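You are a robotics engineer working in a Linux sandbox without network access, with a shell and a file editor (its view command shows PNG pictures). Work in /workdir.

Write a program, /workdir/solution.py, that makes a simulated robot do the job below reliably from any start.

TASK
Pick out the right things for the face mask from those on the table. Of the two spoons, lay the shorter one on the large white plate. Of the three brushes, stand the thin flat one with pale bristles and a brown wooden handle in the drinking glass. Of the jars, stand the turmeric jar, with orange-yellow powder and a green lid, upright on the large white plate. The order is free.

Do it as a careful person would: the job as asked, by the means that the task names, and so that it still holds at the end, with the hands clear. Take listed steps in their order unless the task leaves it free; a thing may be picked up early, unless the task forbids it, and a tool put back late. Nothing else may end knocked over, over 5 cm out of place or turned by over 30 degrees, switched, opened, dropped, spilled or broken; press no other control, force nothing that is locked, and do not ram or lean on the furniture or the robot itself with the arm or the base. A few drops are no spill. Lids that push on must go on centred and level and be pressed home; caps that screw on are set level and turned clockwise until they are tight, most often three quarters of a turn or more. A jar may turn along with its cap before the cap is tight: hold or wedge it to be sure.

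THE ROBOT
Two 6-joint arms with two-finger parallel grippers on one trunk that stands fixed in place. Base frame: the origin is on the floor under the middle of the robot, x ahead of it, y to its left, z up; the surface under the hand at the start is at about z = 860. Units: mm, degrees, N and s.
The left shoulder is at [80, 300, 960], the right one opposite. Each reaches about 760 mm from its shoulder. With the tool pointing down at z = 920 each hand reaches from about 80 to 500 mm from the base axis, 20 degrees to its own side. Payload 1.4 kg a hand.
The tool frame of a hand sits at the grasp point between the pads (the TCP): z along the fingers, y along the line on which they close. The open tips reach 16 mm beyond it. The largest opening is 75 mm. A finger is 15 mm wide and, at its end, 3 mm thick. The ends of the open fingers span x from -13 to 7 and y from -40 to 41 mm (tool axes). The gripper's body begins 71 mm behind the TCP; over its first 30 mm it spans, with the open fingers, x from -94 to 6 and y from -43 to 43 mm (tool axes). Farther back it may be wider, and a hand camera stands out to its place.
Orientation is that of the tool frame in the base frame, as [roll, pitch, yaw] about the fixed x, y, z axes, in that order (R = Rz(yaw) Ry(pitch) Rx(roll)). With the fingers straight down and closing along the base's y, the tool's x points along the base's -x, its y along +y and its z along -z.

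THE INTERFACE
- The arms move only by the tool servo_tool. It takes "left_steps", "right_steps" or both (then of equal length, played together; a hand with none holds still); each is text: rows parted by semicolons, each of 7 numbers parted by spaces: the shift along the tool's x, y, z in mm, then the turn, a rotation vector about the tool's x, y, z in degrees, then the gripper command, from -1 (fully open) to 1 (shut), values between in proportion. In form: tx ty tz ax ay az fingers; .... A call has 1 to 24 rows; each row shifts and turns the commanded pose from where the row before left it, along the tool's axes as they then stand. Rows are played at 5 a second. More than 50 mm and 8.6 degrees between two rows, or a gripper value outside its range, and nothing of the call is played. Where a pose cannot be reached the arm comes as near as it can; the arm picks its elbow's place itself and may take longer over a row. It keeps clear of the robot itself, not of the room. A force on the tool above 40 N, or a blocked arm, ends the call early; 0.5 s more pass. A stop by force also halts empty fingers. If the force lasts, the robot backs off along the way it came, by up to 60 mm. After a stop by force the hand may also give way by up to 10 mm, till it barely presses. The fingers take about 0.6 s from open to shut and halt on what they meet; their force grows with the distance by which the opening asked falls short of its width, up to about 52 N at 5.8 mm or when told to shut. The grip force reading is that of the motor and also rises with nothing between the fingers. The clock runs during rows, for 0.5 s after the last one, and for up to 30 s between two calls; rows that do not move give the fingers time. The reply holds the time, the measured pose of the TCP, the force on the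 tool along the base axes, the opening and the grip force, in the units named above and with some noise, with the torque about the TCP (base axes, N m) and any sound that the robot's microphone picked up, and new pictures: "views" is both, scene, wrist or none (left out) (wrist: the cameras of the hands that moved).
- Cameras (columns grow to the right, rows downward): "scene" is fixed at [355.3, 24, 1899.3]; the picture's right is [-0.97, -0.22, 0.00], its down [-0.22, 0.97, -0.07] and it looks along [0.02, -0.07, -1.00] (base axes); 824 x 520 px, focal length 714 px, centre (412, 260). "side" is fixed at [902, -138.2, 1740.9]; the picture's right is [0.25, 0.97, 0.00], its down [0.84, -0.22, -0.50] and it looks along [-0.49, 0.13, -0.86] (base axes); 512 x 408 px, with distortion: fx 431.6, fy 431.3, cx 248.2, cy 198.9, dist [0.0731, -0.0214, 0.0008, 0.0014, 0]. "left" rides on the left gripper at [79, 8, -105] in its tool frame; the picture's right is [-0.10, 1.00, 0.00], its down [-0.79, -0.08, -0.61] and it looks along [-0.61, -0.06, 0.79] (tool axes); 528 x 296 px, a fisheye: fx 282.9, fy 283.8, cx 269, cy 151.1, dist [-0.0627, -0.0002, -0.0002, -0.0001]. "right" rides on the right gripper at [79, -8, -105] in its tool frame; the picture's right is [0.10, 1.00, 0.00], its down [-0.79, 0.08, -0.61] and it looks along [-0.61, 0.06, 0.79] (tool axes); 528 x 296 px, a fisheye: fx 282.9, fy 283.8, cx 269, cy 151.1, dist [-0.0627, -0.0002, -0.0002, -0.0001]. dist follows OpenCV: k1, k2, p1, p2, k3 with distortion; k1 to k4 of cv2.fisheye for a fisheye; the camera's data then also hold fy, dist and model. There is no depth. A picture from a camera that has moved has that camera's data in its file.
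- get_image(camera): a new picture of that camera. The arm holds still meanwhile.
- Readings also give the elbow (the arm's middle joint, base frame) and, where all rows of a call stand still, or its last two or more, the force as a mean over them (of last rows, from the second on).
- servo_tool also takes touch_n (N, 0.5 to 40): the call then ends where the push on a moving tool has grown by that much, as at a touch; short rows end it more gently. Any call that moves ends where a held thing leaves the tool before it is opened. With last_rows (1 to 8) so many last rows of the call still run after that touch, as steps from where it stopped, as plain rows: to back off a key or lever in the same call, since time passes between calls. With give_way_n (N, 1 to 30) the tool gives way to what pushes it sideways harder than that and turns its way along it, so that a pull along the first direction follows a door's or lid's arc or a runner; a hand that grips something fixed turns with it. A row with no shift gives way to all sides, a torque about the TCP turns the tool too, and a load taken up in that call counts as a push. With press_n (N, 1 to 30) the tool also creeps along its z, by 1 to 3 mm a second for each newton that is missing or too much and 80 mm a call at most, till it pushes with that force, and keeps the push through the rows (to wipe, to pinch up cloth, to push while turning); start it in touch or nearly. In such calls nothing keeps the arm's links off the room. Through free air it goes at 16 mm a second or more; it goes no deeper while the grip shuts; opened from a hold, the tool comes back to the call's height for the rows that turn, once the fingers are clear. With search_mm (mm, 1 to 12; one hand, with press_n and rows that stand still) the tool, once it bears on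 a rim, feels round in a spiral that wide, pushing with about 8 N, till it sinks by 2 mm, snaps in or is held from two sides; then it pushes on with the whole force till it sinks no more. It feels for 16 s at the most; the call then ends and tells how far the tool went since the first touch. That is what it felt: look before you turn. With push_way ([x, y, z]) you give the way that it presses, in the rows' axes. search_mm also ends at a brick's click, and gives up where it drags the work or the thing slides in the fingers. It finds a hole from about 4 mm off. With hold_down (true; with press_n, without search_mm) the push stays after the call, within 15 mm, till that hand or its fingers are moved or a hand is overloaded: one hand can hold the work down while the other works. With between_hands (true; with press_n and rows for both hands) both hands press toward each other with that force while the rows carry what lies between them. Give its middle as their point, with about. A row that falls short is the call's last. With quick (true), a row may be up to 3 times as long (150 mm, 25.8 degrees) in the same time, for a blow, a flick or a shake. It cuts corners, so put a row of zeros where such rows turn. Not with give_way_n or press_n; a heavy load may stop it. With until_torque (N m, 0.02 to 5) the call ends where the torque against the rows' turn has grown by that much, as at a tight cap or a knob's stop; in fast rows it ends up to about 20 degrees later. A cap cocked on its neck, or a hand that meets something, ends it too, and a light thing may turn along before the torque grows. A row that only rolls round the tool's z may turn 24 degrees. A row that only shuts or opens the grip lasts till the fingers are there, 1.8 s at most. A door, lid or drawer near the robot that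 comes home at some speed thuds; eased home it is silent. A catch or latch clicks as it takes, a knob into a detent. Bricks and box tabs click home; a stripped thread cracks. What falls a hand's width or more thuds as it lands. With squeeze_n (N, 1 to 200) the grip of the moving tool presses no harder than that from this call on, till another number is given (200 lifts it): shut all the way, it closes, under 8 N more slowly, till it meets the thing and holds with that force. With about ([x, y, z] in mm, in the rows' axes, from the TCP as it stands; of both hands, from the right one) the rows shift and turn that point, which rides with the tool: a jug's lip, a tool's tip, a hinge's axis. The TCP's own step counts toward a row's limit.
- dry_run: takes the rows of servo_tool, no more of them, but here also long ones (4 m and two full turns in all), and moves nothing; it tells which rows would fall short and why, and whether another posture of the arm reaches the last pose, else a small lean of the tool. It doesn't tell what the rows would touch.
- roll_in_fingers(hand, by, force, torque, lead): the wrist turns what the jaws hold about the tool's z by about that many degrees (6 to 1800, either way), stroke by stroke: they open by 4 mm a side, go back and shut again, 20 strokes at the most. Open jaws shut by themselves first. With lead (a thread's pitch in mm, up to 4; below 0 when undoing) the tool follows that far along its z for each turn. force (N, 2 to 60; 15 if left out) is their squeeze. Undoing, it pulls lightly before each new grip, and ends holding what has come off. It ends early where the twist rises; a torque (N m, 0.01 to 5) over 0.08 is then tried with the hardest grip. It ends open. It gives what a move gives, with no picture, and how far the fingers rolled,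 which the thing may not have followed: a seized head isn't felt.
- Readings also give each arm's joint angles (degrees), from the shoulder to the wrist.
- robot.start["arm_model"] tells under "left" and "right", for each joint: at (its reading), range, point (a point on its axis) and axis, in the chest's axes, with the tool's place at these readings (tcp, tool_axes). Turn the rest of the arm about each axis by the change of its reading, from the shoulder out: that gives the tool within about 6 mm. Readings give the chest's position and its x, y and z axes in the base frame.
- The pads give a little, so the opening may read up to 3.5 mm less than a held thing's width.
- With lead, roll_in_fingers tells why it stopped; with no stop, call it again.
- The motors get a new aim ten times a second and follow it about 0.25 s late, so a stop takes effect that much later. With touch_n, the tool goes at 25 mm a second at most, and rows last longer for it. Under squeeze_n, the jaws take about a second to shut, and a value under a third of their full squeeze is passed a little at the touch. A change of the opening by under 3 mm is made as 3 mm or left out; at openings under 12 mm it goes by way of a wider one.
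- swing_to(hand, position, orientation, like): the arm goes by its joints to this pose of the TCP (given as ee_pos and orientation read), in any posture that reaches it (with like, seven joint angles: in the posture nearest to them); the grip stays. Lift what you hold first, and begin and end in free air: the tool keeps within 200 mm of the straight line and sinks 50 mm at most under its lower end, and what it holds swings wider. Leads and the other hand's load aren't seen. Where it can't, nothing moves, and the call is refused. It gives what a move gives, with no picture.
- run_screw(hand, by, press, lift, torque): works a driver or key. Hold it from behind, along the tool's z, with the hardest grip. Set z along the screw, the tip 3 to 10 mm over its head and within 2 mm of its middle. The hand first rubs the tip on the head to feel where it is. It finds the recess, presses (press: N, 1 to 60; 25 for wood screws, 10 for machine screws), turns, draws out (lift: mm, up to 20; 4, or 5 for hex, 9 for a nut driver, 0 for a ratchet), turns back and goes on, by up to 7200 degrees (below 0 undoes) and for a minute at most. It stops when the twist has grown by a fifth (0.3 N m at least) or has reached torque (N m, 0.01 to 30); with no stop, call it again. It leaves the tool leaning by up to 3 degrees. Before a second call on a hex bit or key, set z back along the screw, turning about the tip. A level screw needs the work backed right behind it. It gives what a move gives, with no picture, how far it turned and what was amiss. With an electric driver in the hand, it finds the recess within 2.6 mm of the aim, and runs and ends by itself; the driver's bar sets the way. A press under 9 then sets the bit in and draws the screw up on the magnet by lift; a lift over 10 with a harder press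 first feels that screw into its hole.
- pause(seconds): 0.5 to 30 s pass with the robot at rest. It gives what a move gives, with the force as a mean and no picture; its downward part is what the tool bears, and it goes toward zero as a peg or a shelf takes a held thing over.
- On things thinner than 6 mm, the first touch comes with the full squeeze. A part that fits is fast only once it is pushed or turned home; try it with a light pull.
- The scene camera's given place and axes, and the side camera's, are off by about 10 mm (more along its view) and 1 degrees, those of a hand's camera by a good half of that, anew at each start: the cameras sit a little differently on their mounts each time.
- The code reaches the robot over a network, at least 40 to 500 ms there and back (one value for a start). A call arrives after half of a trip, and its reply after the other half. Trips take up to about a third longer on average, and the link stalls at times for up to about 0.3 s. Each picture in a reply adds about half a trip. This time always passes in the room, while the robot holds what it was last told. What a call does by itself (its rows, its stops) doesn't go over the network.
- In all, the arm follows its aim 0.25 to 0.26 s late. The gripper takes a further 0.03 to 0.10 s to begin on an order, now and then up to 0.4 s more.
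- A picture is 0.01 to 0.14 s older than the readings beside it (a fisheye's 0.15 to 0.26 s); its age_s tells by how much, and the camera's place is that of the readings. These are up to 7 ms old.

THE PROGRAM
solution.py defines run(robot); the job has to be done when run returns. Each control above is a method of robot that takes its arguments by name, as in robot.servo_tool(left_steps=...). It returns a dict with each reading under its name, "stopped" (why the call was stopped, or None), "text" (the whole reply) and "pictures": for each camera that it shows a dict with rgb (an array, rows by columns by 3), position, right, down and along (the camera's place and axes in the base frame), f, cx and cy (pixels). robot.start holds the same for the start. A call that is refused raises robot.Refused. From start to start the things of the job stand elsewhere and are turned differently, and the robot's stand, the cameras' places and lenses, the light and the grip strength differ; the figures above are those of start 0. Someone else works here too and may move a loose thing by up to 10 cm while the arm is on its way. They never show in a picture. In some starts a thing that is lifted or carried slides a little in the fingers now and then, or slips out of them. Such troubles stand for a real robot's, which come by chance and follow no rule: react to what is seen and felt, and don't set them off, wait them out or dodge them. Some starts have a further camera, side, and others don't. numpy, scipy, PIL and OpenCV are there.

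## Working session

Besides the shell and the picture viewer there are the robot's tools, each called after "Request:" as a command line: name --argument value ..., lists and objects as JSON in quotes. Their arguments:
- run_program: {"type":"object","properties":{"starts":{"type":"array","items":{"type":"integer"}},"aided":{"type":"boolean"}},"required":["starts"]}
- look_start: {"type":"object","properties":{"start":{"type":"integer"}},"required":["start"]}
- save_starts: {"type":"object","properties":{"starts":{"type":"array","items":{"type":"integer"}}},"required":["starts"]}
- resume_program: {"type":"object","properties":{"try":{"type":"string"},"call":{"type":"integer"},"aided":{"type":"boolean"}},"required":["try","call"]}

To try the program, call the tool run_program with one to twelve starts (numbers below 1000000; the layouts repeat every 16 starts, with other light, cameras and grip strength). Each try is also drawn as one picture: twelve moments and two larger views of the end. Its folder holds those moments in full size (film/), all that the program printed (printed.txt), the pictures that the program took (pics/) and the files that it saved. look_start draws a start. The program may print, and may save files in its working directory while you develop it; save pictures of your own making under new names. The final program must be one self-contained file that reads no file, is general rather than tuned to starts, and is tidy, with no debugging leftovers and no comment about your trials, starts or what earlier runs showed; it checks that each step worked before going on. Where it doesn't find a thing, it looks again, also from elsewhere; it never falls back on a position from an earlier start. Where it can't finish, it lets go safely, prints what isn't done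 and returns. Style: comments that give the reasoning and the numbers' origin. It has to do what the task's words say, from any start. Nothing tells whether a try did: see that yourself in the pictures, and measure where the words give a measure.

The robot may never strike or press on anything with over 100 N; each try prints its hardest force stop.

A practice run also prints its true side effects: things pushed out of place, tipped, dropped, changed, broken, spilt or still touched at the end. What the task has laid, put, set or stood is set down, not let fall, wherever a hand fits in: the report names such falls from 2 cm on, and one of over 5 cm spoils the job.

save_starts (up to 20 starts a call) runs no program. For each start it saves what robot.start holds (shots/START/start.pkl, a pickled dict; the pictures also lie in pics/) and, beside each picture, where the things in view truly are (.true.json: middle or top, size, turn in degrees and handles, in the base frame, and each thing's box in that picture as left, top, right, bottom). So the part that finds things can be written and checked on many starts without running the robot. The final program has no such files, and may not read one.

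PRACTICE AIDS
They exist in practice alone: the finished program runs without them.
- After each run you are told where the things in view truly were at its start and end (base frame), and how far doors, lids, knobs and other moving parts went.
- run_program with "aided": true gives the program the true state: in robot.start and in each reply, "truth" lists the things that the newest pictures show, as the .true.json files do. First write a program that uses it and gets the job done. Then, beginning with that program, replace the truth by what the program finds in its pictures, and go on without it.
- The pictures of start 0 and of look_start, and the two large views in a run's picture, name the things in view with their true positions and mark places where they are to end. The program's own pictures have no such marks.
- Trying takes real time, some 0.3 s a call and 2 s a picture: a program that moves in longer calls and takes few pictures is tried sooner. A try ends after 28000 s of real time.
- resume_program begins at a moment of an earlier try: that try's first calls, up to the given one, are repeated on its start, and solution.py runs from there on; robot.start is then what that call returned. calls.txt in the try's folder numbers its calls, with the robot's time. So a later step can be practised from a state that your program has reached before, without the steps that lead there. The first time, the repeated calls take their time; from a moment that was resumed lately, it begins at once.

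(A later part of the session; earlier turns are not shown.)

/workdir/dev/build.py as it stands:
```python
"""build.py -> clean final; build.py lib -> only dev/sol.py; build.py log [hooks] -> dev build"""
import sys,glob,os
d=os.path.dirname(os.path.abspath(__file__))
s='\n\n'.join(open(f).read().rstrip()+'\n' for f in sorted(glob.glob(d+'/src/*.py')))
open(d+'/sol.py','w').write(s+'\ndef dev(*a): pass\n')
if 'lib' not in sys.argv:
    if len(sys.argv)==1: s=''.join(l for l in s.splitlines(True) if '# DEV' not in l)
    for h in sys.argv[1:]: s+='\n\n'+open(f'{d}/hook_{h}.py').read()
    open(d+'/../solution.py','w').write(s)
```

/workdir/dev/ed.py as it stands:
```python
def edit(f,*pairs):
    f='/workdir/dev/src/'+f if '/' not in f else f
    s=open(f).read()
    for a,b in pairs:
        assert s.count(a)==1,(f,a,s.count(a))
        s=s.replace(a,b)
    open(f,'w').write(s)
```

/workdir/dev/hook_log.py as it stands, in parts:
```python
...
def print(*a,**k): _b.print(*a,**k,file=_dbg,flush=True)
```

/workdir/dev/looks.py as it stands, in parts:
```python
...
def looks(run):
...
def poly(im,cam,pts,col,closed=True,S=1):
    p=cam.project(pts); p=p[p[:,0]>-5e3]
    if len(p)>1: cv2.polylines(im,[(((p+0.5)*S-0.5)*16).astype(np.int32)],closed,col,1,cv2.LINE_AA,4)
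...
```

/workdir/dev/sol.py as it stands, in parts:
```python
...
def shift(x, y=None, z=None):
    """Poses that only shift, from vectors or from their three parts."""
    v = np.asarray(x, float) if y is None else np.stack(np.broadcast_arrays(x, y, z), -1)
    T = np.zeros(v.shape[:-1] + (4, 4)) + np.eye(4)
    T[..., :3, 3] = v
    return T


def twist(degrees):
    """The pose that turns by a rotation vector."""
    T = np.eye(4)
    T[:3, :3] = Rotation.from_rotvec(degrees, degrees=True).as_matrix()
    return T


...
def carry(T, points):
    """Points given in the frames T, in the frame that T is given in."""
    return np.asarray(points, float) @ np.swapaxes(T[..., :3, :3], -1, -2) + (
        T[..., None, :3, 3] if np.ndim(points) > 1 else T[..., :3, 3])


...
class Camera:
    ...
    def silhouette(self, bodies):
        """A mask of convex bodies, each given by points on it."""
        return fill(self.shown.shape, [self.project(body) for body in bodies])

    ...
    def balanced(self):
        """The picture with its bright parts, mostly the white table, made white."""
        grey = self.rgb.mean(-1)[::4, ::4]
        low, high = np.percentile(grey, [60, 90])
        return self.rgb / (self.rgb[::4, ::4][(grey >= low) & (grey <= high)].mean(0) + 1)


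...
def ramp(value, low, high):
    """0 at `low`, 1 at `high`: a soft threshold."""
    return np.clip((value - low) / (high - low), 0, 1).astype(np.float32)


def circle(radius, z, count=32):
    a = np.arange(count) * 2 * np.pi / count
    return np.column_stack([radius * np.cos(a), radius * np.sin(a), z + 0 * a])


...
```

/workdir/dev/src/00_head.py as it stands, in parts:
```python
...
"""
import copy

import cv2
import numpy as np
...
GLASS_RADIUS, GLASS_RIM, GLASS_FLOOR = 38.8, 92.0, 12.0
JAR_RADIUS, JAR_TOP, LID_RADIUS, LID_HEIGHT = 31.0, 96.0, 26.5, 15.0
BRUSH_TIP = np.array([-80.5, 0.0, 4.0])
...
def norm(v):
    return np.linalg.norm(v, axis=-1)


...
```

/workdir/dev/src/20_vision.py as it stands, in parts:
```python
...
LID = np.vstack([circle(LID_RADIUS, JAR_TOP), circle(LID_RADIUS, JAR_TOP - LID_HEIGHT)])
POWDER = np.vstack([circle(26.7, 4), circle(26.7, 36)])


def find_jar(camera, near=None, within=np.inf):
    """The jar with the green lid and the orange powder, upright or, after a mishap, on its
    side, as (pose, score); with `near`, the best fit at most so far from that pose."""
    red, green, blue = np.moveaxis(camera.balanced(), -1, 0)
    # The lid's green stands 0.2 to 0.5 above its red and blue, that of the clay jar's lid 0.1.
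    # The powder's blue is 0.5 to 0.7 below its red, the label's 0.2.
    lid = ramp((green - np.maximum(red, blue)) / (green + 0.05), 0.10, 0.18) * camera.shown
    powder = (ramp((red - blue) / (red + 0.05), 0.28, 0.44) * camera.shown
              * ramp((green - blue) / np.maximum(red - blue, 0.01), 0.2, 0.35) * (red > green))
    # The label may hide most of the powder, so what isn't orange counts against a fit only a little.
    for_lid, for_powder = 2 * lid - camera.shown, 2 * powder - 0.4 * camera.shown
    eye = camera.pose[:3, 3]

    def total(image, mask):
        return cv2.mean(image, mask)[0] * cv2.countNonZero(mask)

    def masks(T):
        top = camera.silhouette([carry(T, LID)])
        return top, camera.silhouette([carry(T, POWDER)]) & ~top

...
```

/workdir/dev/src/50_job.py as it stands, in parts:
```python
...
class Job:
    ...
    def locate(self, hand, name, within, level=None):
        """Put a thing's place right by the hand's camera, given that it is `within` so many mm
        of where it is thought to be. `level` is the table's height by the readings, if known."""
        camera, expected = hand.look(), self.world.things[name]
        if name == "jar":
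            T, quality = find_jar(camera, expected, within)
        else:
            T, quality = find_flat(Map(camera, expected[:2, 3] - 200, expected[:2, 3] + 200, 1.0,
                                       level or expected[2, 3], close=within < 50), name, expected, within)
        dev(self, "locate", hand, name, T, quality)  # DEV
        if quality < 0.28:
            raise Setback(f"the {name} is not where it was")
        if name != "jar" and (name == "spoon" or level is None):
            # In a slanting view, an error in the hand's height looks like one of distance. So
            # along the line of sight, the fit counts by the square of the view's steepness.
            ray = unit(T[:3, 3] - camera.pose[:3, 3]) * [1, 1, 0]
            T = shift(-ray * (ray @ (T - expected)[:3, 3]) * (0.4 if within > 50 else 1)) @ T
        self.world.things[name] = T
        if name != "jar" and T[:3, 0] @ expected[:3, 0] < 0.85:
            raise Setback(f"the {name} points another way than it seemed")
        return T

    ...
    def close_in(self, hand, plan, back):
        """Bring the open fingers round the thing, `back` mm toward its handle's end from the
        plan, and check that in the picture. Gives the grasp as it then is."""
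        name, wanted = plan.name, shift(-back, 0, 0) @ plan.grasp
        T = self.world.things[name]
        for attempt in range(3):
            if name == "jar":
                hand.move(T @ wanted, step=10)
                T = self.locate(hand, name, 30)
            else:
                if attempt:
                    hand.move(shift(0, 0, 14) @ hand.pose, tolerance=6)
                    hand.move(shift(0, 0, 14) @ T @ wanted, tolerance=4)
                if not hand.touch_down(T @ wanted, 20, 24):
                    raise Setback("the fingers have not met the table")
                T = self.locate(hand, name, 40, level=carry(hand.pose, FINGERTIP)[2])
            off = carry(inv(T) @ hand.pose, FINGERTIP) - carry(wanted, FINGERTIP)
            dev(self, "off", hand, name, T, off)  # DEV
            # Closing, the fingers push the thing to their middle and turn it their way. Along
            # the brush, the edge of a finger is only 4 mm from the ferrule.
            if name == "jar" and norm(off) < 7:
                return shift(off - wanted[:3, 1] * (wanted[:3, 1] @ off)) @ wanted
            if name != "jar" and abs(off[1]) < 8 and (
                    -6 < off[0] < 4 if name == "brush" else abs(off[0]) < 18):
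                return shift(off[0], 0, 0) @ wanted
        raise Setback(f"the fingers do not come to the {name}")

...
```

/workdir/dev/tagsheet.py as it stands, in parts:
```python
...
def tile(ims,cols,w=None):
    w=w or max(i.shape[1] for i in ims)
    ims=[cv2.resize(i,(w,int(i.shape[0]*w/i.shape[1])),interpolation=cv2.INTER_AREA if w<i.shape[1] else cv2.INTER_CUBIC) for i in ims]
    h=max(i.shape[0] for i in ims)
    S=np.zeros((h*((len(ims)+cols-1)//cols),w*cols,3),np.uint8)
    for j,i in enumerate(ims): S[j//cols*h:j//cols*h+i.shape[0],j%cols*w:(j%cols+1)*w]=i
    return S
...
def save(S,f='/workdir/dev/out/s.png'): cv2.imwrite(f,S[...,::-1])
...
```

View /workdir/dev/out/s.png

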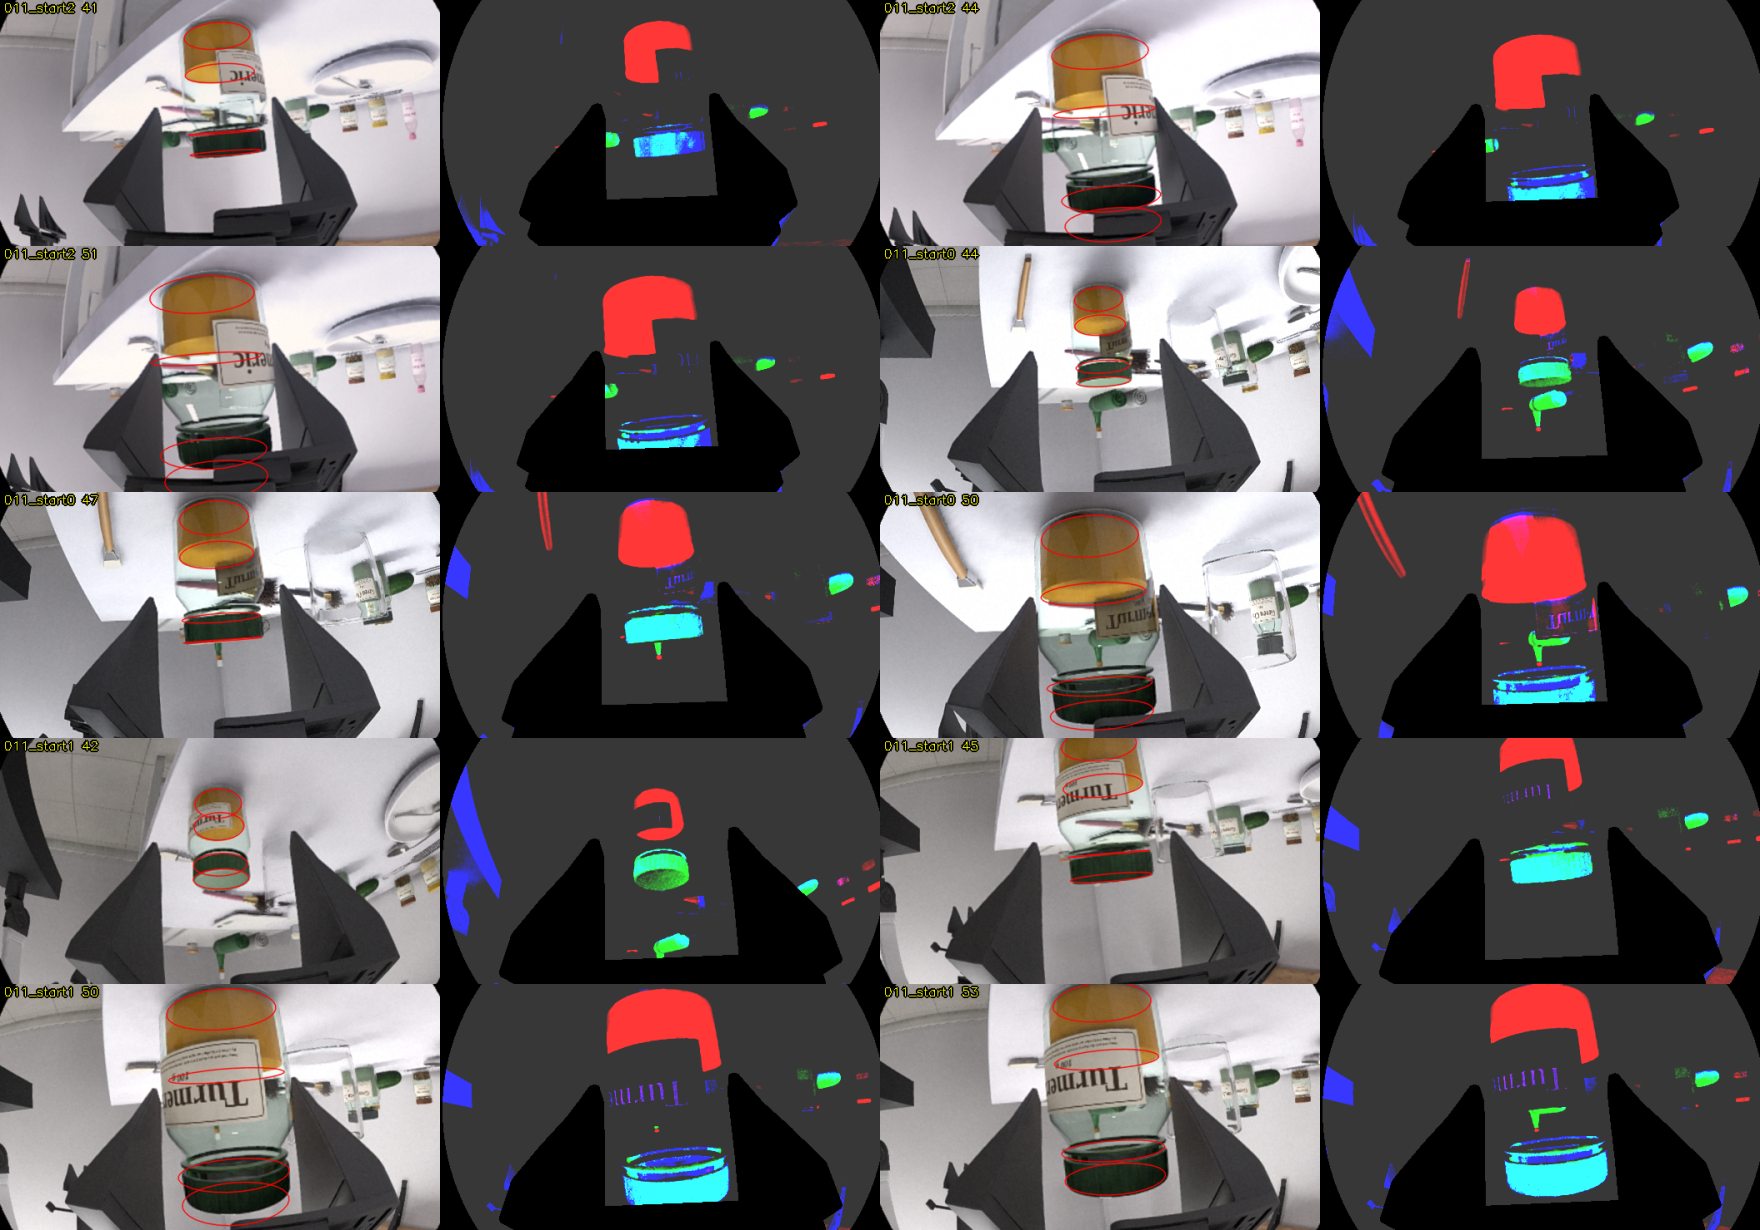

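```bash
cd /workdir/dev; cat > t2.py <<'EOF'
from looks import *
from scipy.optimize import minimize
data=[]
for run,calls in(('011_start2',(41,44,47,59,65,77,80,83)),('011_start0',(47,50)),('011_start1',(45,50,53))):
  for k,cam,tr in looks(run):
    if k['name']=='jar' and (k['call'] in calls):
        b=cam.balanced(); red,green,blue=np.moveaxis(b,-1,0)
        lid = np.maximum(ramp((green - np.maximum(red, blue)) / (green + 0.05), 0.10, 0.18),ramp(b.mean(-1),0.3,0.2)*(green>0.9*red)) * cam.shown
        powder = (ramp((red - blue) / (red + 0.05), 0.28, 0.44) * cam.shown* ramp((green - blue) / np.maximum(red - blue, 0.01), 0.2, 0.35) * (red > green))
        data.append((k,cam,2*lid-cam.shown,2*powder-0.8*cam.shown,run))
def tot(im,m): return cv2.mean(im,m)[0]*cv2.countNonZero(m)
def pose(T0,v): return shift(v[:3])@T0@shift(0,0,48)@twist([v[3],v[4],0])@shift(0,0,-48)
def sc(d,T,P):
    k,cam,fl,fp,_=d
    top=cam.silhouette([carry(T,np.vstack([circle(26.5,96),circle(26.5,P[0])]))])
    body=cam.silhouette([carry(T,np.vstack([circle(P[1],P[2]),circle(P[1],P[3])]))])&~top
    return tot(fl,top)+tot(fp,body)
def fit(d,P,v0):
    T0=d[0]['world']['things']['jar']
    r=minimize(lambda v:-sc(d,pose(T0,v),P),v0,method='Nelder-Mead',options=dict(initial_simplex=v0+np.vstack([np.zeros(5),3*np.eye(5)]),xatol=0.1,fatol=3,maxfev=400))
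    return r.x,-r.fun
P=np.array([81,26.7,4,36.]); V=[np.zeros(5) for d in data]
for it in range(3):
    V=[fit(d,P,v)[0] for d,v in zip(data,V)]
    f=lambda P:-sum(sc(d,pose(d[0]['world']['things']['jar'],v),P) for d,v in zip(data,V))
    P=minimize(f,P,method='Nelder-Mead',options=dict(initial_simplex=P+np.vstack([np.zeros(4),np.eye(4)]),xatol=0.1,fatol=3)).x
    print(P.round(1),f(P))
ims=[]
for d,v in zip(data,V):
    T=pose(d[0]['world']['things']['jar'],v); cam=d[1]
    print(d[4],d[0]['call'],carry(T,[0,0,48]).round(1)-[0,0,48],v[3:].round(1),'old',d[0]['T'][:3,3].round(1))
    im=np.ascontiguousarray(cam.rgb.astype(np.uint8))
    for r,z in((26.5,96),(26.5,P[0]),(P[1],P[2]),(P[1],P[3])): poly(im,cam,carry(T,circle(r,z)),(255,0,0))
    ims.append(im[:,130:400])
save(tile(ims,5,360))
EOF
python3 t2.py
```

```text
[83.5 26.4  3.9 34.8] -105597.35458531976
[83.5 26.4  3.9 34.8] -107887.93466687202
[83.5 26.4  3.9 34.8] -108041.76264414191
011_start2 41 [418.6 -53.4 866.8] [-0.3  3.6] old [417.3 -53.9 867.6]
011_start2 44 [421.1 -52.3 866.4] [-2.5  0.6] old [409.8 -39.6 874.4]
011_start2 47 [422.8 -55.5 865.9] [-1.   2.8] old [422.7 -57.  865.9]
011_start2 59 [421.4 -58.8 866.1] [-1.2  2.8] old [420.1 -59.7 866.5]
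011_start2 65 [422.6 -57.7 866.7] [-2.   1.9] old [422.3 -59.8 866.6]
011_start2 77 [419.6 -61.  866.6] [-1.7  1.8] old [419.  -62.8 866.6]
011_start2 80 [422.1 -62.3 865.8] [2.8 3.7] old [420.8 -61.8 867.5]
011_start2 83 [420.2 -58.2 866.2] [-3.5 -0.2] old [416.8 -53.6 869.2]
011_start0 47 [ 421.2 -177.8  860.6] [-1.3  0.7] old [ 420.9 -176.9  861.6]
011_start0 50 [ 420.2 -175.7  863.3] [-0.8  1.1] old [ 418.4 -174.   864.2]
011_start1 45 [446.   63.2 859.3] [10.2  5.9] old [448.8  56.7 862.9]
011_start1 50 [448.7  59.6 863.5] [0.4 1.8] old [446.5  63.4 865.6]
011_start1 53 [450.1  61.2 862.9] [-0.9  0.9] old [450.   61.  862.3]
```

View /workdir/dev/out/s.png

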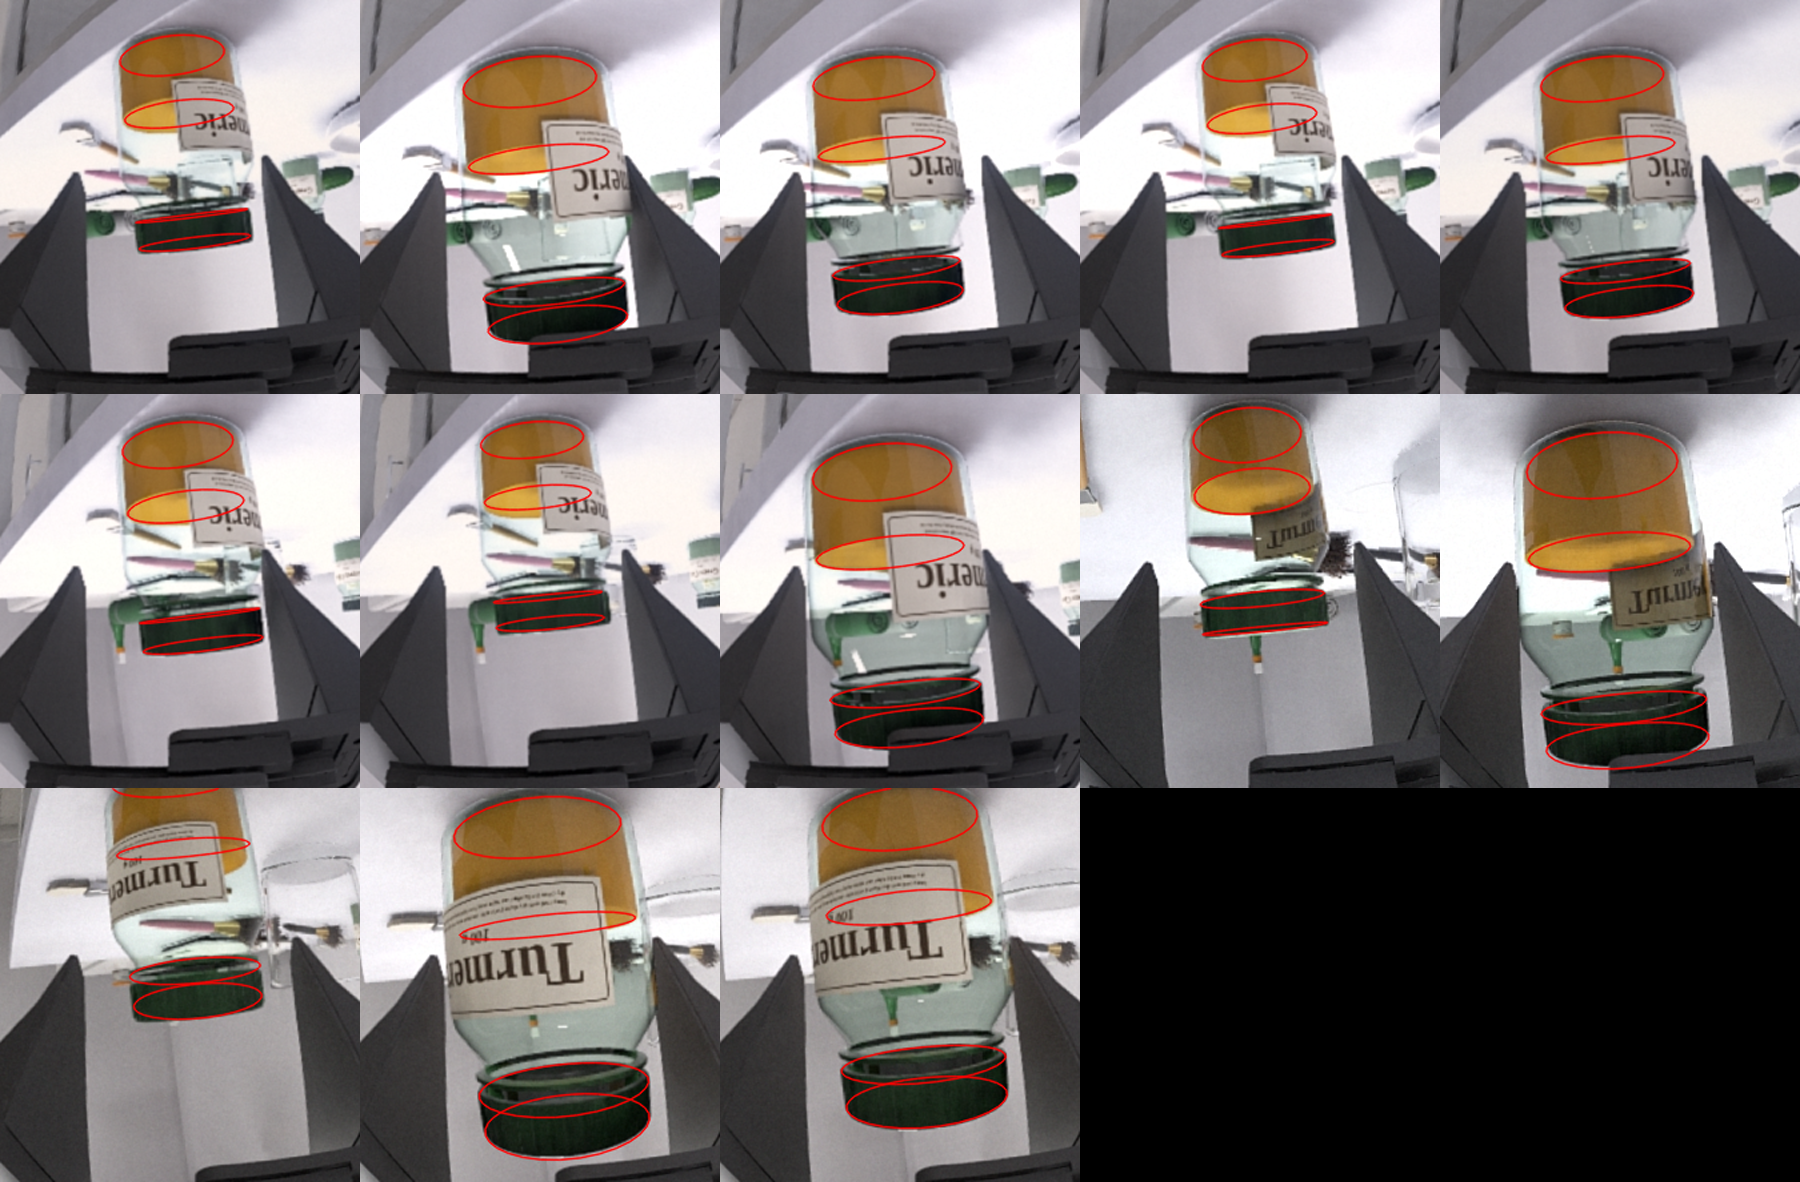

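```bash
cd /workdir/dev; cat ed.py; python3 - <<'EOF'
from ed import edit
edit('00_head.py',("31.0, 96.0, 26.5, 15.0","31.0, 96.0, 26.5, 13.0"),("import copy\n\n",""))
edit('20_vision.py',
("POWDER = np.vstack([circle(26.7, 4), circle(26.7, 36)])","POWDER = np.vstack([circle(26.4, 4), circle(26.4, 35)])"),
("def find_jar(camera, near=None, within=np.inf):","def find_jar(camera, near=None, within=np.inf, close=False):"),
("""    # The label may hide most of the powder, so what isn't orange counts against a fit only a little.
    for_lid, for_powder = 2 * lid - camera.shown, 2 * powder - 0.4 * camera.shown
""","""    # From close by, in the hand's shadow, the lid's side is all but black.
    black = close * ramp(green, 0.3, 0.2) * (green > 0.9 * red) * camera.shown
    for_lid = 2 * np.maximum(lid, black) - camera.shown
    # The label may hide most of the powder, so what isn't orange counts less against a fit.
    for_powder = 2 * powder - (0.7 if close else 0.4) * camera.shown
"""))
edit('50_job.py',("find_jar(camera, expected, within)","find_jar(camera, expected, within, close=within < 50)"))
EOF
python3 build.py lib; cat > t3.py <<'EOF'
from looks import *
import time
for run in sys.argv[1:]:
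  for k,cam,tr in looks(run):
    if k['name']=='jar' and k['call']<140:
        E=k['world']['things']['jar']; far=norm(k['pose'][:3,3]-E[:3,3]-[0,0,48])>80
        t=time.time(); T,q=find_jar(cam,E,55 if far else 40,close=not far)
        print(run,k['call'],'far' if far else '   ',round(norm(k['pose'][:3,3]-E[:3,3]-[0,0,48])),T[:3,3].round(1),round(q,2),'old',k['T'][:3,3].round(1),tr['turmeric jar']['centre'],round(time.time()-t,1))
EOF
python3 t3.py 011_start0 011_start1 011_start2
```

```text
def edit(f,*pairs):
    f='/workdir/dev/src/'+f if '/' not in f else f
    s=open(f).read()
    for a,b in pairs:
        assert s.count(a)==1,(f,a,s.count(a))
        s=s.replace(a,b)
    open(f,'w').write(s)
011_start0 44 far 125 [ 422.5 -177.3  859.1] 1.62 old [ 422.3 -177.5  859.1] [421.0, -173.0, 906.0] 0.2
011_start0 47     55 [ 421.7 -178.6  861. ] 1.65 old [ 420.9 -176.9  861.6] [421.0, -173.0, 906.0] 0.1
011_start0 50     0 [ 419.4 -174.7  863.3] 1.74 old [ 418.4 -174.   864.2] [421.0, -173.0, 906.0] 0.1
011_start1 42 far 123 [452.1  49.4 858.4] 0.69 old [451.8  50.9 859.9] [450.0, 63.0, 906.0] 0.1
011_start1 45     60 [448.8  57.4 862.4] 0.68 old [448.8  56.7 862.9] [450.0, 63.0, 906.0] 0.1
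011_start1 50     5 [448.8  58.9 863. ] 0.83 old [446.5  63.4 865.6] [450.0, 63.0, 906.0] 0.1
011_start1 53     8 [449.8  62.5 862.2] 0.79 old [450.   61.  862.3] [450.0, 63.0, 906.0] 0.1
011_start2 39 far 123 [417.1 -58.7 863.6] 0.8 old [418.1 -59.9 863. ] [419.0, -41.0, 906.0] 0.2
011_start2 41     53 [417.3 -53.5 867.4] 1.06 old [417.3 -53.9 867.6] [419.0, -41.0, 906.0] 0.1
011_start2 44     1 [419.4 -51.2 867.4] 1.21 old [409.8 -39.6 874.4] [421.0, -45.0, 906.0] 0.1
011_start2 47     2 [421.4 -55.5 865.9] 1.16 old [422.7 -57.  865.9] [421.0, -45.0, 906.0] 0.1
011_start2 51     2 [417.5 -52.6 867.5] 1.18 old [404.9 -44.4 873.7] [421.0, -45.0, 906.0] 0.1
011_start2 57 far 122 [420.1 -63.9 861.7] 0.89 old [420.1 -63.9 861.7] [421.0, -45.0, 906.0] 0.2
011_start2 59     53 [420.4 -59.8 866.5] 1.21 old [420.1 -59.7 866.5] [421.0, -45.0, 906.0] 0.2
011_start2 62     1 [420.3 -53.9 866.9] 1.28 old [409.  -46.8 873. ] [421.0, -48.0, 906.0] 0.1
011_start2 65     2 [422.  -58.6 866.6] 1.26 old [422.3 -59.8 866.6] [421.0, -48.0, 906.0] 0.1
011_start2 68     1 [419.9 -54.5 867.3] 1.28 old [410.  -47.3 873. ] [421.0, -48.0, 906.0] 0.1
011_start2 74 far 122 [425.1 -77.8 855.7] 0.52 old [422.6 -73.4 857.8] [421.0, -48.0, 906.0] 0.2
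011_start2 77     53 [419.1 -61.7 866.7] 1.11 old [419.  -62.8 866.6] [421.0, -48.0, 906.0] 0.1
011_start2 80     55 [421.  -61.3 866.7] 1.07 old [420.8 -61.8 867.5] [421.0, -48.0, 906.0] 0.1
011_start2 83     1 [418.4 -55.7 867.7] 1.13 old [416.8 -53.6 869.2] [421.0, -48.0, 906.0] 0.1
011_start2 87     2 [420.4 -55.5 867.9] 1.13 old [410.6 -44.  874.2] [421.0, -48.0, 906.0] 0.1
011_start2 92     1 [420.6 -59.4 867.1] 1.12 old [420.7 -59.9 867. ] [421.0, -48.0, 906.0] 0.1
011_start2 98 far 124 [421.5 -72.  860.1] 0.51 old [423.6 -75.8 856.8] [421.0, -48.0, 906.0] 0.2
011_start2 101     54 [420.3 -63.7 866.7] 1.11 old [419.7 -63.3 866.8] [421.0, -48.0, 906.0] 0.1
011_start2 104     56 [421.4 -62.2 866.8] 1.06 old [420.9 -61.7 867.4] [421.0, -48.0, 906.0] 0.1
011_start2 107     2 [418.4 -56.2 867.9] 1.12 old [416.8 -53.7 869. ] [421.0, -48.0, 906.0] 0.1
011_start2 112     3 [419.6 -54.5 868.6] 1.15 old [413.  -47.2 873.1] [421.0, -48.0, 906.0] 0.1
011_start2 115     2 [420.4 -56.2 867.2] 1.13 old [420.6 -58.4 867. ] [421.0, -48.0, 906.0] 0.1
011_start2 121 far 124 [423.1 -74.3 858.1] 0.54 old [421.6 -71.4 859.2] [421.0, -48.0, 906.0] 0.2
011_start2 124     55 [419.  -62.8 866.5] 1.1 old [419.1 -62.8 866.5] [421.0, -48.0, 906.0] 0.1
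011_start2 129     2 [418.2 -56.2 867.8] 1.19 old [410.1 -42.8 874.8] [422.0, -50.0, 906.0] 0.1
011_start2 132     1 [421.  -60.2 867.2] 1.17 old [421.3 -59.5 867.7] [422.0, -50.0, 906.0] 0.2
011_start2 135     2 [418.9 -57.8 867.3] 1.15 old [415.7 -54.1 869.6] [422.0, -50.0, 906.0] 0.1
```

```bash
cd /workdir/dev; python3 - <<'EOF'
from ed import edit
edit('50_job.py',("find_jar(camera, expected, within, close=within < 50)","find_jar(camera, expected, within, close=True)"),
("""            if name == "jar" and norm(off) < 7:
""","""            if name == "jar" and norm(off) < 8 + 3 * attempt:
"""))
EOF
python3 build.py lib; sed -i 's/close=not far/close=True/' t3.py; python3 t3.py 011_start0 011_start1 011_start2 | grep far; python3 build.py log dev
```

```text
011_start0 44 far 125 [ 423.4 -178.7  858.4] 1.37 old [ 422.3 -177.5  859.1] [421.0, -173.0, 906.0] 0.2
011_start1 42 far 123 [452.1  49.4 858.4] 0.47 old [451.8  50.9 859.9] [450.0, 63.0, 906.0] 0.1
011_start2 39 far 123 [417.1 -58.7 863.6] 0.58 old [418.1 -59.9 863. ] [419.0, -41.0, 906.0] 0.2
011_start2 57 far 122 [420.1 -63.9 861.7] 0.67 old [420.1 -63.9 861.7] [421.0, -45.0, 906.0] 0.2
011_start2 74 far 122 [427.2 -81.9 852. ] 0.3 old [422.6 -73.4 857.8] [421.0, -48.0, 906.0] 0.2
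011_start2 98 far 124 [425.1 -78.9 854.8] 0.31 old [423.6 -75.8 856.8] [421.0, -48.0, 906.0] 0.1
011_start2 121 far 124 [426.3 -81.1 853.5] 0.33 old [421.6 -71.4 859.2] [421.0, -48.0, 906.0] 0.2
```

Request:
run_program --starts '[3,4,5,6,7,8,9]' --aided true

```text
start 3: the program ran to its end; ended at 312 s after 183 calls; force stops 0; side effects: none; picture: runs/012_start3/film.png
truly, at the start (base frame, mm): mask brush middle [517.0, -275.0, 864.0], turned -172.0 degrees; tumbler middle [619.0, -178.0, 906.0], turned -117.0 degrees; turmeric jar middle [463.0, -180.0, 906.0], turned -169.0 degrees; plate middle [688.0, 103.0, 871.0], turned 5.0 degrees; teaspoon middle [473.0, 76.0, 867.0], turned 111.0 degrees; small glass bowl middle [740.0, 300.0, 884.0], turned -90.0 degrees; kitchen scale tare button middle [690.0, -609.0, 879.0], slid to -0.0 (shut 0.0, open 2.0); makeup brush middle [620.0, -350.0, 876.0], turned 0.0 degrees; lid middle [463.0, -180.0, 949.0], turned -169.0 degrees; tea strainer middle [730.0, 500.0, 884.0], turned 75.0 degrees
truly, at the end (base frame, mm): mask brush middle [639.0, -182.0, 938.0], turned -2.0 degrees; tumbler middle [619.0, -178.0, 906.0], turned -116.0 degrees; turmeric jar middle [666.0, 137.0, 912.0], turned -139.0 degrees; plate middle [688.0, 103.0, 871.0], turned 5.0 degrees; teaspoon middle [709.0, 74.0, 873.0], turned -147.0 degrees
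truly, parts that move: kitchen scale tare button slides from 0 (shut) to 2 (open) mm: -0 at the start, -0 to -0 on the way, -0 at the end

start 4: the program ran to its end; ended at 227 s after 120 calls; force stops 0; side effects: none; picture: runs/012_start4/film.png
truly, at the start (base frame, mm): mask brush middle [458.0, -227.0, 864.0], turned 129.0 degrees; tumbler middle [621.0, -109.0, 906.0], turned 6.0 degrees; turmeric jar middle [445.0, -41.0, 906.0], turned -167.0 degrees; plate middle [654.0, 83.0, 871.0], turned 81.0 degrees; teaspoon middle [418.0, 194.0, 867.0], turned -86.0 degrees; makeup brush middle [620.0, -350.0, 876.0], turned 0.0 degrees; lid middle [445.0, -41.0, 949.0], turned -167.0 degrees; small glass bowl middle [740.0, 300.0, 884.0], turned -90.0 degrees; tea strainer middle [730.0, 500.0, 884.0], turned 75.0 degrees; green clay jar middle [800.0, -200.0, 906.0], turned -90.0 degrees; lid middle [800.0, -200.0, 949.0], turned -90.0 degrees; kitchen scale tare button middle [690.0, -609.0, 879.0], slid to -0.0 (shut 0.0, open 2.0)
truly, at the end (base frame, mm): mask brush middle [638.0, -98.0, 938.0], turned 39.0 degrees; tumbler middle [621.0, -109.0, 906.0], turned 6.0 degrees; turmeric jar middle [615.0, 88.0, 912.0], turned -137.0 degrees; plate middle [654.0, 83.0, 871.0], turned 81.0 degrees; teaspoon middle [684.0, 75.0, 873.0], turned -94.0 degrees
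truly, parts that move: kitchen scale tare button slides from 0 (shut) to 2 (open) mm: -0 at the start, -0 to -0 on the way, -0 at the end

start 5: the program ran to its end; ended at 251 s after 162 calls; force stops 0; side effects: none; picture: runs/012_start5/film.png
truly, at the start (base frame, mm): mask brush middle [409.0, -109.0, 864.0], turned 6.0 degrees; tumbler middle [509.0, -3.0, 906.0], turned -59.0 degrees; turmeric jar middle [374.0, -32.0, 906.0], turned 3.0 degrees; plate middle [584.0, 181.0, 871.0], turned 87.0 degrees; teaspoon middle [428.0, 289.0, 867.0], turned 99.0 degrees; makeup brush middle [520.0, -200.0, 876.0], turned 0.0 degrees; kitchen scale tare button middle [590.0, -459.0, 879.0], slid to -0.0 (shut 0.0, open 2.0); lid middle [374.0, -32.0, 949.0], turned 3.0 degrees; kitchen scale middle [680.0, -410.0, 869.0], turned -94.0 degrees; small glass bowl middle [640.0, 450.0, 884.0], turned -90.0 degrees; makeup brush middle [740.0, -230.0, 876.0], turned 0.0 degrees; green clay jar middle [700.0, -50.0, 906.0], turned -90.0 degrees; lid middle [700.0, -50.0, 949.0], turned -90.0 degrees
truly, at the end (base frame, mm): mask brush middle [525.0, -15.0, 938.0], turned -43.0 degrees; tumbler middle [509.0, -3.0, 906.0], turned -59.0 degrees; turmeric jar middle [623.0, 147.0, 912.0], turned 35.0 degrees; plate middle [584.0, 181.0, 871.0], turned 87.0 degrees; teaspoon middle [565.0, 162.0, 873.0], turned -107.0 degrees; kitchen scale tare button middle [590.0, -459.0, 879.0], slid to -0.0 (shut 0.0, open 2.0); small glass bowl middle [640.0, 450.0, 884.0], turned -90.0 degrees; makeup brush middle [520.0, -200.0, 876.0], turned 0.0 degrees
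truly, parts that move: kitchen scale tare button slides from 0 (shut) to 2 (open) mm: -0 at the start, -0 to -0 on the way, -0 at the end

start 6: the program ran to its end; ended at 180 s after 110 calls; force stops 0; side effects: none; picture: runs/012_start6/film.png
truly, at the start (base frame, mm): mask brush middle [383.0, -338.0, 864.0], turned -15.0 degrees; tumbler middle [427.0, -116.0, 906.0], turned -166.0 degrees; turmeric jar middle [386.0, -248.0, 906.0], turned -7.0 degrees; plate middle [612.0, -13.0, 871.0], turned 6.0 degrees; teaspoon middle [449.0, 163.0, 867.0], turned -13.0 degrees; makeup brush middle [520.0, -400.0, 876.0], turned 0.0 degrees; lid middle [386.0, -248.0, 949.0], turned -7.0 degrees; green clay jar middle [700.0, -250.0, 906.0], turned -90.0 degrees; lid middle [700.0, -250.0, 949.0], turned -90.0 degrees; small glass bowl middle [640.0, 250.0, 884.0], turned -90.0 degrees; tea strainer middle [630.0, 450.0, 884.0], turned 75.0 degrees; makeup brush middle [740.0, -430.0, 876.0], turned 0.0 degrees; spoon middle [740.0, -30.0, 869.0], turned -90.0 degrees; cucumber half middle [850.0, -244.0, 879.0], turned -90.0 degrees; kitchen scale middle [680.0, -610.0, 869.0], turned -94.0 degrees; sponge middle [630.0, 620.0, 876.0]
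truly, at the end (base frame, mm): mask brush middle [442.0, -102.0, 938.0], turned 52.0 degrees; tumbler middle [427.0, -116.0, 906.0], turned -166.0 degrees; turmeric jar middle [578.0, -7.0, 912.0], turned 23.0 degrees; plate middle [612.0, -13.0, 871.0], turned 6.0 degrees; teaspoon middle [639.0, -29.0, 873.0], turned 60.0 degrees; makeup brush middle [520.0, -400.0, 876.0], turned 0.0 degrees; tea strainer middle [630.0, 450.0, 884.0], turned 75.0 degrees; sponge middle [630.0, 620.0, 876.0]
truly, parts that move: kitchen scale tare button slides from 0 (shut) to 2 (open) mm: -0 at the start, -0 to -0 on the way, -0 at the end

start 7: the program ran to its end; ended at 177 s after 102 calls; force stops 0; side effects: none; picture: runs/012_start7/film.png
truly, at the start (base frame, mm): mask brush middle [612.0, -102.0, 864.0], turned -32.0 degrees; tumbler middle [590.0, 10.0, 906.0], turned -90.0 degrees; turmeric jar middle [444.0, 89.0, 906.0], turned 92.0 degrees; plate middle [667.0, 189.0, 871.0], turned -175.0 degrees; teaspoon middle [416.0, 329.0, 867.0], turned -63.0 degrees; makeup brush middle [570.0, -200.0, 876.0], turned 0.0 degrees; lid middle [444.0, 89.0, 949.0], turned 92.0 degrees; kitchen scale tare button middle [640.0, -459.0, 879.0], slid to -0.0 (shut 0.0, open 2.0); kitchen scale middle [730.0, -410.0, 869.0], turned -94.0 degrees; small glass bowl middle [690.0, 450.0, 884.0], turned -90.0 degrees; makeup brush middle [790.0, -230.0, 876.0], turned 0.0 degrees; green clay jar middle [750.0, -50.0, 906.0], turned -90.0 degrees; lid middle [750.0, -50.0, 949.0], turned -90.0 degrees
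truly, at the end (base frame, mm): mask brush middle [658.0, -160.0, 864.0], turned -37.0 degrees; tumbler middle [590.0, 10.0, 906.0], turned -90.0 degrees; turmeric jar middle [639.0, 189.0, 912.0], turned 157.0 degrees; plate middle [667.0, 189.0, 871.0], turned -175.0 degrees; teaspoon middle [706.0, 184.0, 873.0], turned -94.0 degrees; kitchen scale tare button middle [640.0, -459.0, 879.0], slid to -0.0 (shut 0.0, open 2.0)
truly, parts that move: kitchen scale tare button slides from 0 (shut) to 2 (open) mm: -0 at the start, -0 to -0 on the way, -0 at the end

start 8: the program ran to its end; ended at 293 s after 157 calls; force stops 0; side effects: none; picture: runs/012_start8/film.png
truly, at the start (base frame, mm): mask brush middle [511.0, -111.0, 864.0], turned 79.0 degrees; tumbler middle [684.0, -123.0, 906.0], turned 75.0 degrees; turmeric jar middle [482.0, 54.0, 906.0], turned 152.0 degrees; plate middle [676.0, 151.0, 871.0], turned -9.0 degrees; teaspoon middle [455.0, 251.0, 867.0], turned 93.0 degrees; makeup brush middle [620.0, -250.0, 876.0], turned 0.0 degrees; lid middle [482.0, 54.0, 949.0], turned 152.0 degrees; small glass bowl middle [740.0, 400.0, 884.0], turned -90.0 degrees; kitchen scale tare button middle [690.0, -509.0, 879.0], slid to -0.0 (shut 0.0, open 2.0); kitchen scale middle [780.0, -460.0, 869.0], turned -94.0 degrees; green clay jar middle [800.0, -100.0, 906.0], turned -90.0 degrees
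truly, at the end (base frame, mm): mask brush middle [663.0, -120.0, 938.0], turned 153.0 degrees; tumbler middle [684.0, -123.0, 906.0], turned 75.0 degrees; turmeric jar middle [646.0, 149.0, 912.0], turned 172.0 degrees; plate middle [676.0, 151.0, 871.0], turned -9.0 degrees; teaspoon middle [717.0, 155.0, 873.0], turned 96.0 degrees
truly, parts that move: kitchen scale tare button slides from 0 (shut) to 2 (open) mm: -0 at the start, -0 to -0 on the way, -0 at the end

start 9: the program ran to its end; ended at 189 s after 127 calls; force stops 0; side effects: none; picture: runs/012_start9/film.png
truly, at the start (base frame, mm): mask brush middle [449.0, -232.0, 864.0], turned -83.0 degrees; tumbler middle [669.0, -104.0, 906.0], turned -34.0 degrees; turmeric jar middle [514.0, -84.0, 906.0], turned 157.0 degrees; plate middle [720.0, 99.0, 871.0], turned -13.0 degrees; teaspoon middle [462.0, 135.0, 867.0], turned -61.0 degrees; makeup brush middle [620.0, -300.0, 876.0], turned 0.0 degrees; lid middle [514.0, -84.0, 949.0], turned 157.0 degrees; small glass bowl middle [740.0, 350.0, 884.0], turned -90.0 degrees; kitchen scale tare button middle [690.0, -559.0, 879.0], slid to -0.0 (shut 0.0, open 2.0); green clay jar middle [800.0, -150.0, 906.0], turned -90.0 degrees; lid middle [800.0, -150.0, 949.0], turned -90.0 degrees; kitchen scale middle [780.0, -510.0, 869.0], turned -94.0 degrees; tea strainer middle [730.0, 550.0, 884.0], turned 75.0 degrees
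truly, at the end (base frame, mm): mask brush middle [685.0, -117.0, 938.0], turned -47.0 degrees; tumbler middle [669.0, -104.0, 906.0], turned -33.0 degrees; turmeric jar middle [686.0, 141.0, 912.0], turned 173.0 degrees; plate middle [720.0, 99.0, 871.0], turned -13.0 degrees; teaspoon middle [724.0, 92.0, 873.0], turned 32.0 degrees
truly, parts that move: kitchen scale tare button slides from 0 (shut) to 2 (open) mm: -0 at the start, -0 to -0 on the way, -0 at the end
```

```bash
cd /workdir; cat > dev/ev.sh <<'EOF'
#!/bin/bash
# ev.sh RUNPREFIX : events only
for d in /workdir/runs/$1*; do echo "== $(basename $d)"; grep -E 'setback|trouble|slid|NONE|STAGED|Not done|\[call|Trace|Error' $d/dbg.txt $d/printed.txt -h | cut -c1-170; done
EOF
chmod +x dev/ev.sh; dev/ev.sh 012; for s in 3 4 5 6 7 8 9; do grep -hE ' (goal|tip|down) ' runs/012_start$s/dbg.txt | sed 's/TRUE.*//' | cut -c1-120; echo; done
```

```text
== 012_start3
 11 t23 setback spoon the spoon is not where it was at [455.6  86.2 913.4] op 42.2
 92 t168 plan brush right cost 0.23 lean 20 STAGED
== 012_start4
== 012_start5
 80 t128 plan brush right cost 0.29 lean 25 STAGED
== 012_start6
== 012_start7
 51 t87 slid jar 0 at [438.6  75.7 946.1] op 49.9
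 52 t90 setback jar stopped in row 6 (left hand): the held thing left the tool; the commanded pose is now the measured one at [427.2  76.1 979.9] op 0.0
 90 t150 plan brush right cost 0.74 lean 40 STAGED
 96 t162 setback brush the brush points another way than it seemed at [ 597.4 -108.3  913.3] op 42.0
100 t171 plan brush NONE
101 t171 plan brush NONE
Not done: stand the flat brush in the glass
== 012_start8
 80 t151 plan brush right cost 0.53 lean 25 STAGED
== 012_start9
 36 t72 goal plate q0.50 [689.4 106.5 860. ] y0 d[ 1.6 -0.4  0. ] 
 45 t84 down spoon True rest [706.7  79.  872.6] y-144 miss [ 1.7 -0.6  1.6] op 5.4 
 74 t140 goal plate q0.68 [688. 108. 860.] y0 d[-0.6  0.9  0. ] 
 86 t156 down jar True rest [664.6 139.1 866. ] y30 miss [ 4.7 -0.8 -4.7] op 61.5 
127 t220 goal glass q1.00 [ 618.3 -176.3  860. ] y0 d[0.7 0.2 0. ] 
136 t232 down brush True rest [ 480. -240.  860.] y-105 miss [ 0.6 -0.1  2.9] op 5.8 
163 t280 goal glass q0.85 [ 617.2 -176.3  860. ] y0 d[-0.6 -0.6  0. ] 
163 t280 tip brush q0.97 [-11.5   5.5   0. ] 
166 t284 tip brush q0.98 [-11.5   8.5   0. ] 
177 t299 down brush True rest [ 634.5 -177.8  951.7] y45 miss [0.  0.9 3.2] op 6.1 

 26 t53 goal plate q0.63 [651.6  89.3 860. ] y0 d[ 2. -1.  0.] 
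 37 t70 down spoon True rest [680.5  85.8 872.6] y-96 miss [ 2.6 -0.8 -5.4] op 5.4 
 63 t122 goal plate q0.65 [652.6  85.9 860. ] y0 d[-1.3  0.2  0. ] 
 74 t139 down jar True rest [613.9  93.7 866. ] y30 miss [ 4.8 -1.4 -3.7] op 60.9 
102 t194 goal glass q0.76 [ 619.8 -103.4  860. ] y0 d[1.1 1.5 0. ] 
102 t194 tip brush q0.98 [-1.  -3.5  0. ] 
114 t214 down brush True rest [629.5 -99.1 950.8] y30 miss [0.7 0.2 8.9] op 6.0 

 25 t44 goal plate q0.60 [585.3 167.2 860. ] y0 d[ 0.2 -0.3  0. ] 
 34 t54 down spoon True rest [562.8 173.  867.7] y-108 miss [ 0.8 -0.1  1.5] op 5.5 
 66 t108 goal plate q0.47 [580.2 163.2 860. ] y0 d[-0.1 -0.   0. ] 
 74 t117 down jar True rest [620.3 147.2 866. ] y30 miss [ 5.6 -1.4  5.9] op 59.8 
114 t176 goal glass q1.00 [505.3  -7.4 860. ] y0 d[ 0.6 -0.6  0. ] 
119 t182 down brush True rest [380.  30. 860.] y75 miss [ 3.3  3.5 11.6] op 5.7 
145 t227 goal glass q0.76 [505.2 -10.6 860. ] y0 d[ 0.6 -1.   0. ] 
145 t227 tip brush q0.96 [-1.5 -3.5  0. ] 
156 t240 down brush True rest [512.1 -11.4 951.7] y-30 miss [ 1.5 -0.6  6.6] op 6.0 

 26 t46 goal plate q0.51 [606.6 -10.1 860. ] y0 d[-0.2  1.9  0. ] 
 36 t58 down spoon True rest [637.1 -28.5 872.6] y60 miss [ 2.  -0.8 -4.1] op 5.2 
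 65 t108 goal plate q0.57 [608.6  -7.5 860. ] y0 d[0.3 0.5 0. ] 
 71 t115 down jar True rest [568.3   0.  866. ] y30 miss [ 3.2  2.9 15.3] op 60.8 
 97 t158 goal glass q0.77 [ 425.9 -109.2  860. ] y0 d[0.1 1.1 0. ] 
 97 t158 tip brush q0.94 [ 9.5 -1.5  0. ] 
104 t168 down brush True rest [ 425.8 -103.4  950.6] y30 miss [ 1.2  0.9 18.7] op 5.9 

 26 t44 goal plate q0.34 [313.1 115.6 860. ] y0 d[-352.9  -75.4    0. ] 
 33 t52 down spoon True rest [706.9 186.4 872.6] y-96 miss [ 2.6 -0.5  4.4] op 5.4 
 75 t129 goal plate q0.39 [669.2 184.3 860. ] y0 d[0.1 0.3 0. ] 
 84 t140 down jar True rest [637.1 192.  866. ] y80 miss [ 6.1 -0.8  3.9] op 59.3 

 26 t53 goal plate q0.65 [676.9 153.8 860. ] y0 d[-0.5  0.3  0. ] 
 36 t68 down spoon True rest [708.3 160.1 872.6] y96 miss [ 1.9 -0.3 -3.1] op 5.0 
 62 t121 goal plate q0.61 [680.4 150.8 860. ] y0 d[-0.5 -0.9  0. ] 
 74 t139 down jar True rest [648.9 151.7 866. ] y20 miss [ 3.9 -0.5 -4.4] op 60.7 
100 t189 goal glass q1.00 [ 687.7 -119.5  860. ] y0 d[-0.5  0.3  0. ] 
109 t203 down brush True rest [ 455. -210.  860.] y90 miss [1.2 0.6 2.4] op 5.8 
135 t256 goal glass q0.68 [ 687.7 -119.4  860. ] y0 d[ 0.5 -0.4  0. ] 
135 t256 tip brush q0.95 [ 2. 12.  0.] 
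137 t258 tip brush q0.96 [ 1. 12.  0.] 
151 t280 down brush True rest [ 694.2 -133.4  951.2] y-45 miss [1.  0.1 1.1] op 6.0 

 27 t46 goal plate q0.66 [707.7 108.7 860. ] y0 d[-1.   0.7  0. ] 
 39 t59 down spoon True rest [717.6  90.  872.6] y36 miss [ 1.8 -0.3 -9.4] op 5.8 
 68 t107 goal plate q0.67 [717.1 101.3 860. ] y0 d[-0.4  0.1  0. ] 
 81 t121 down jar True rest [685.6 141.1 866. ] y20 miss [ 2.8 -0.4 -7.1] op 59.4 
107 t162 goal glass q0.78 [664.  -95.5 860. ] y0 d[0.4 0.7 0. ] 
107 t162 tip brush q0.72 [-5.   8.5  0. ] 
121 t178 down brush True rest [ 675.7 -104.8  951.8] y-30 miss [ 1.6  0.3 -2.2] op 6.1 
```

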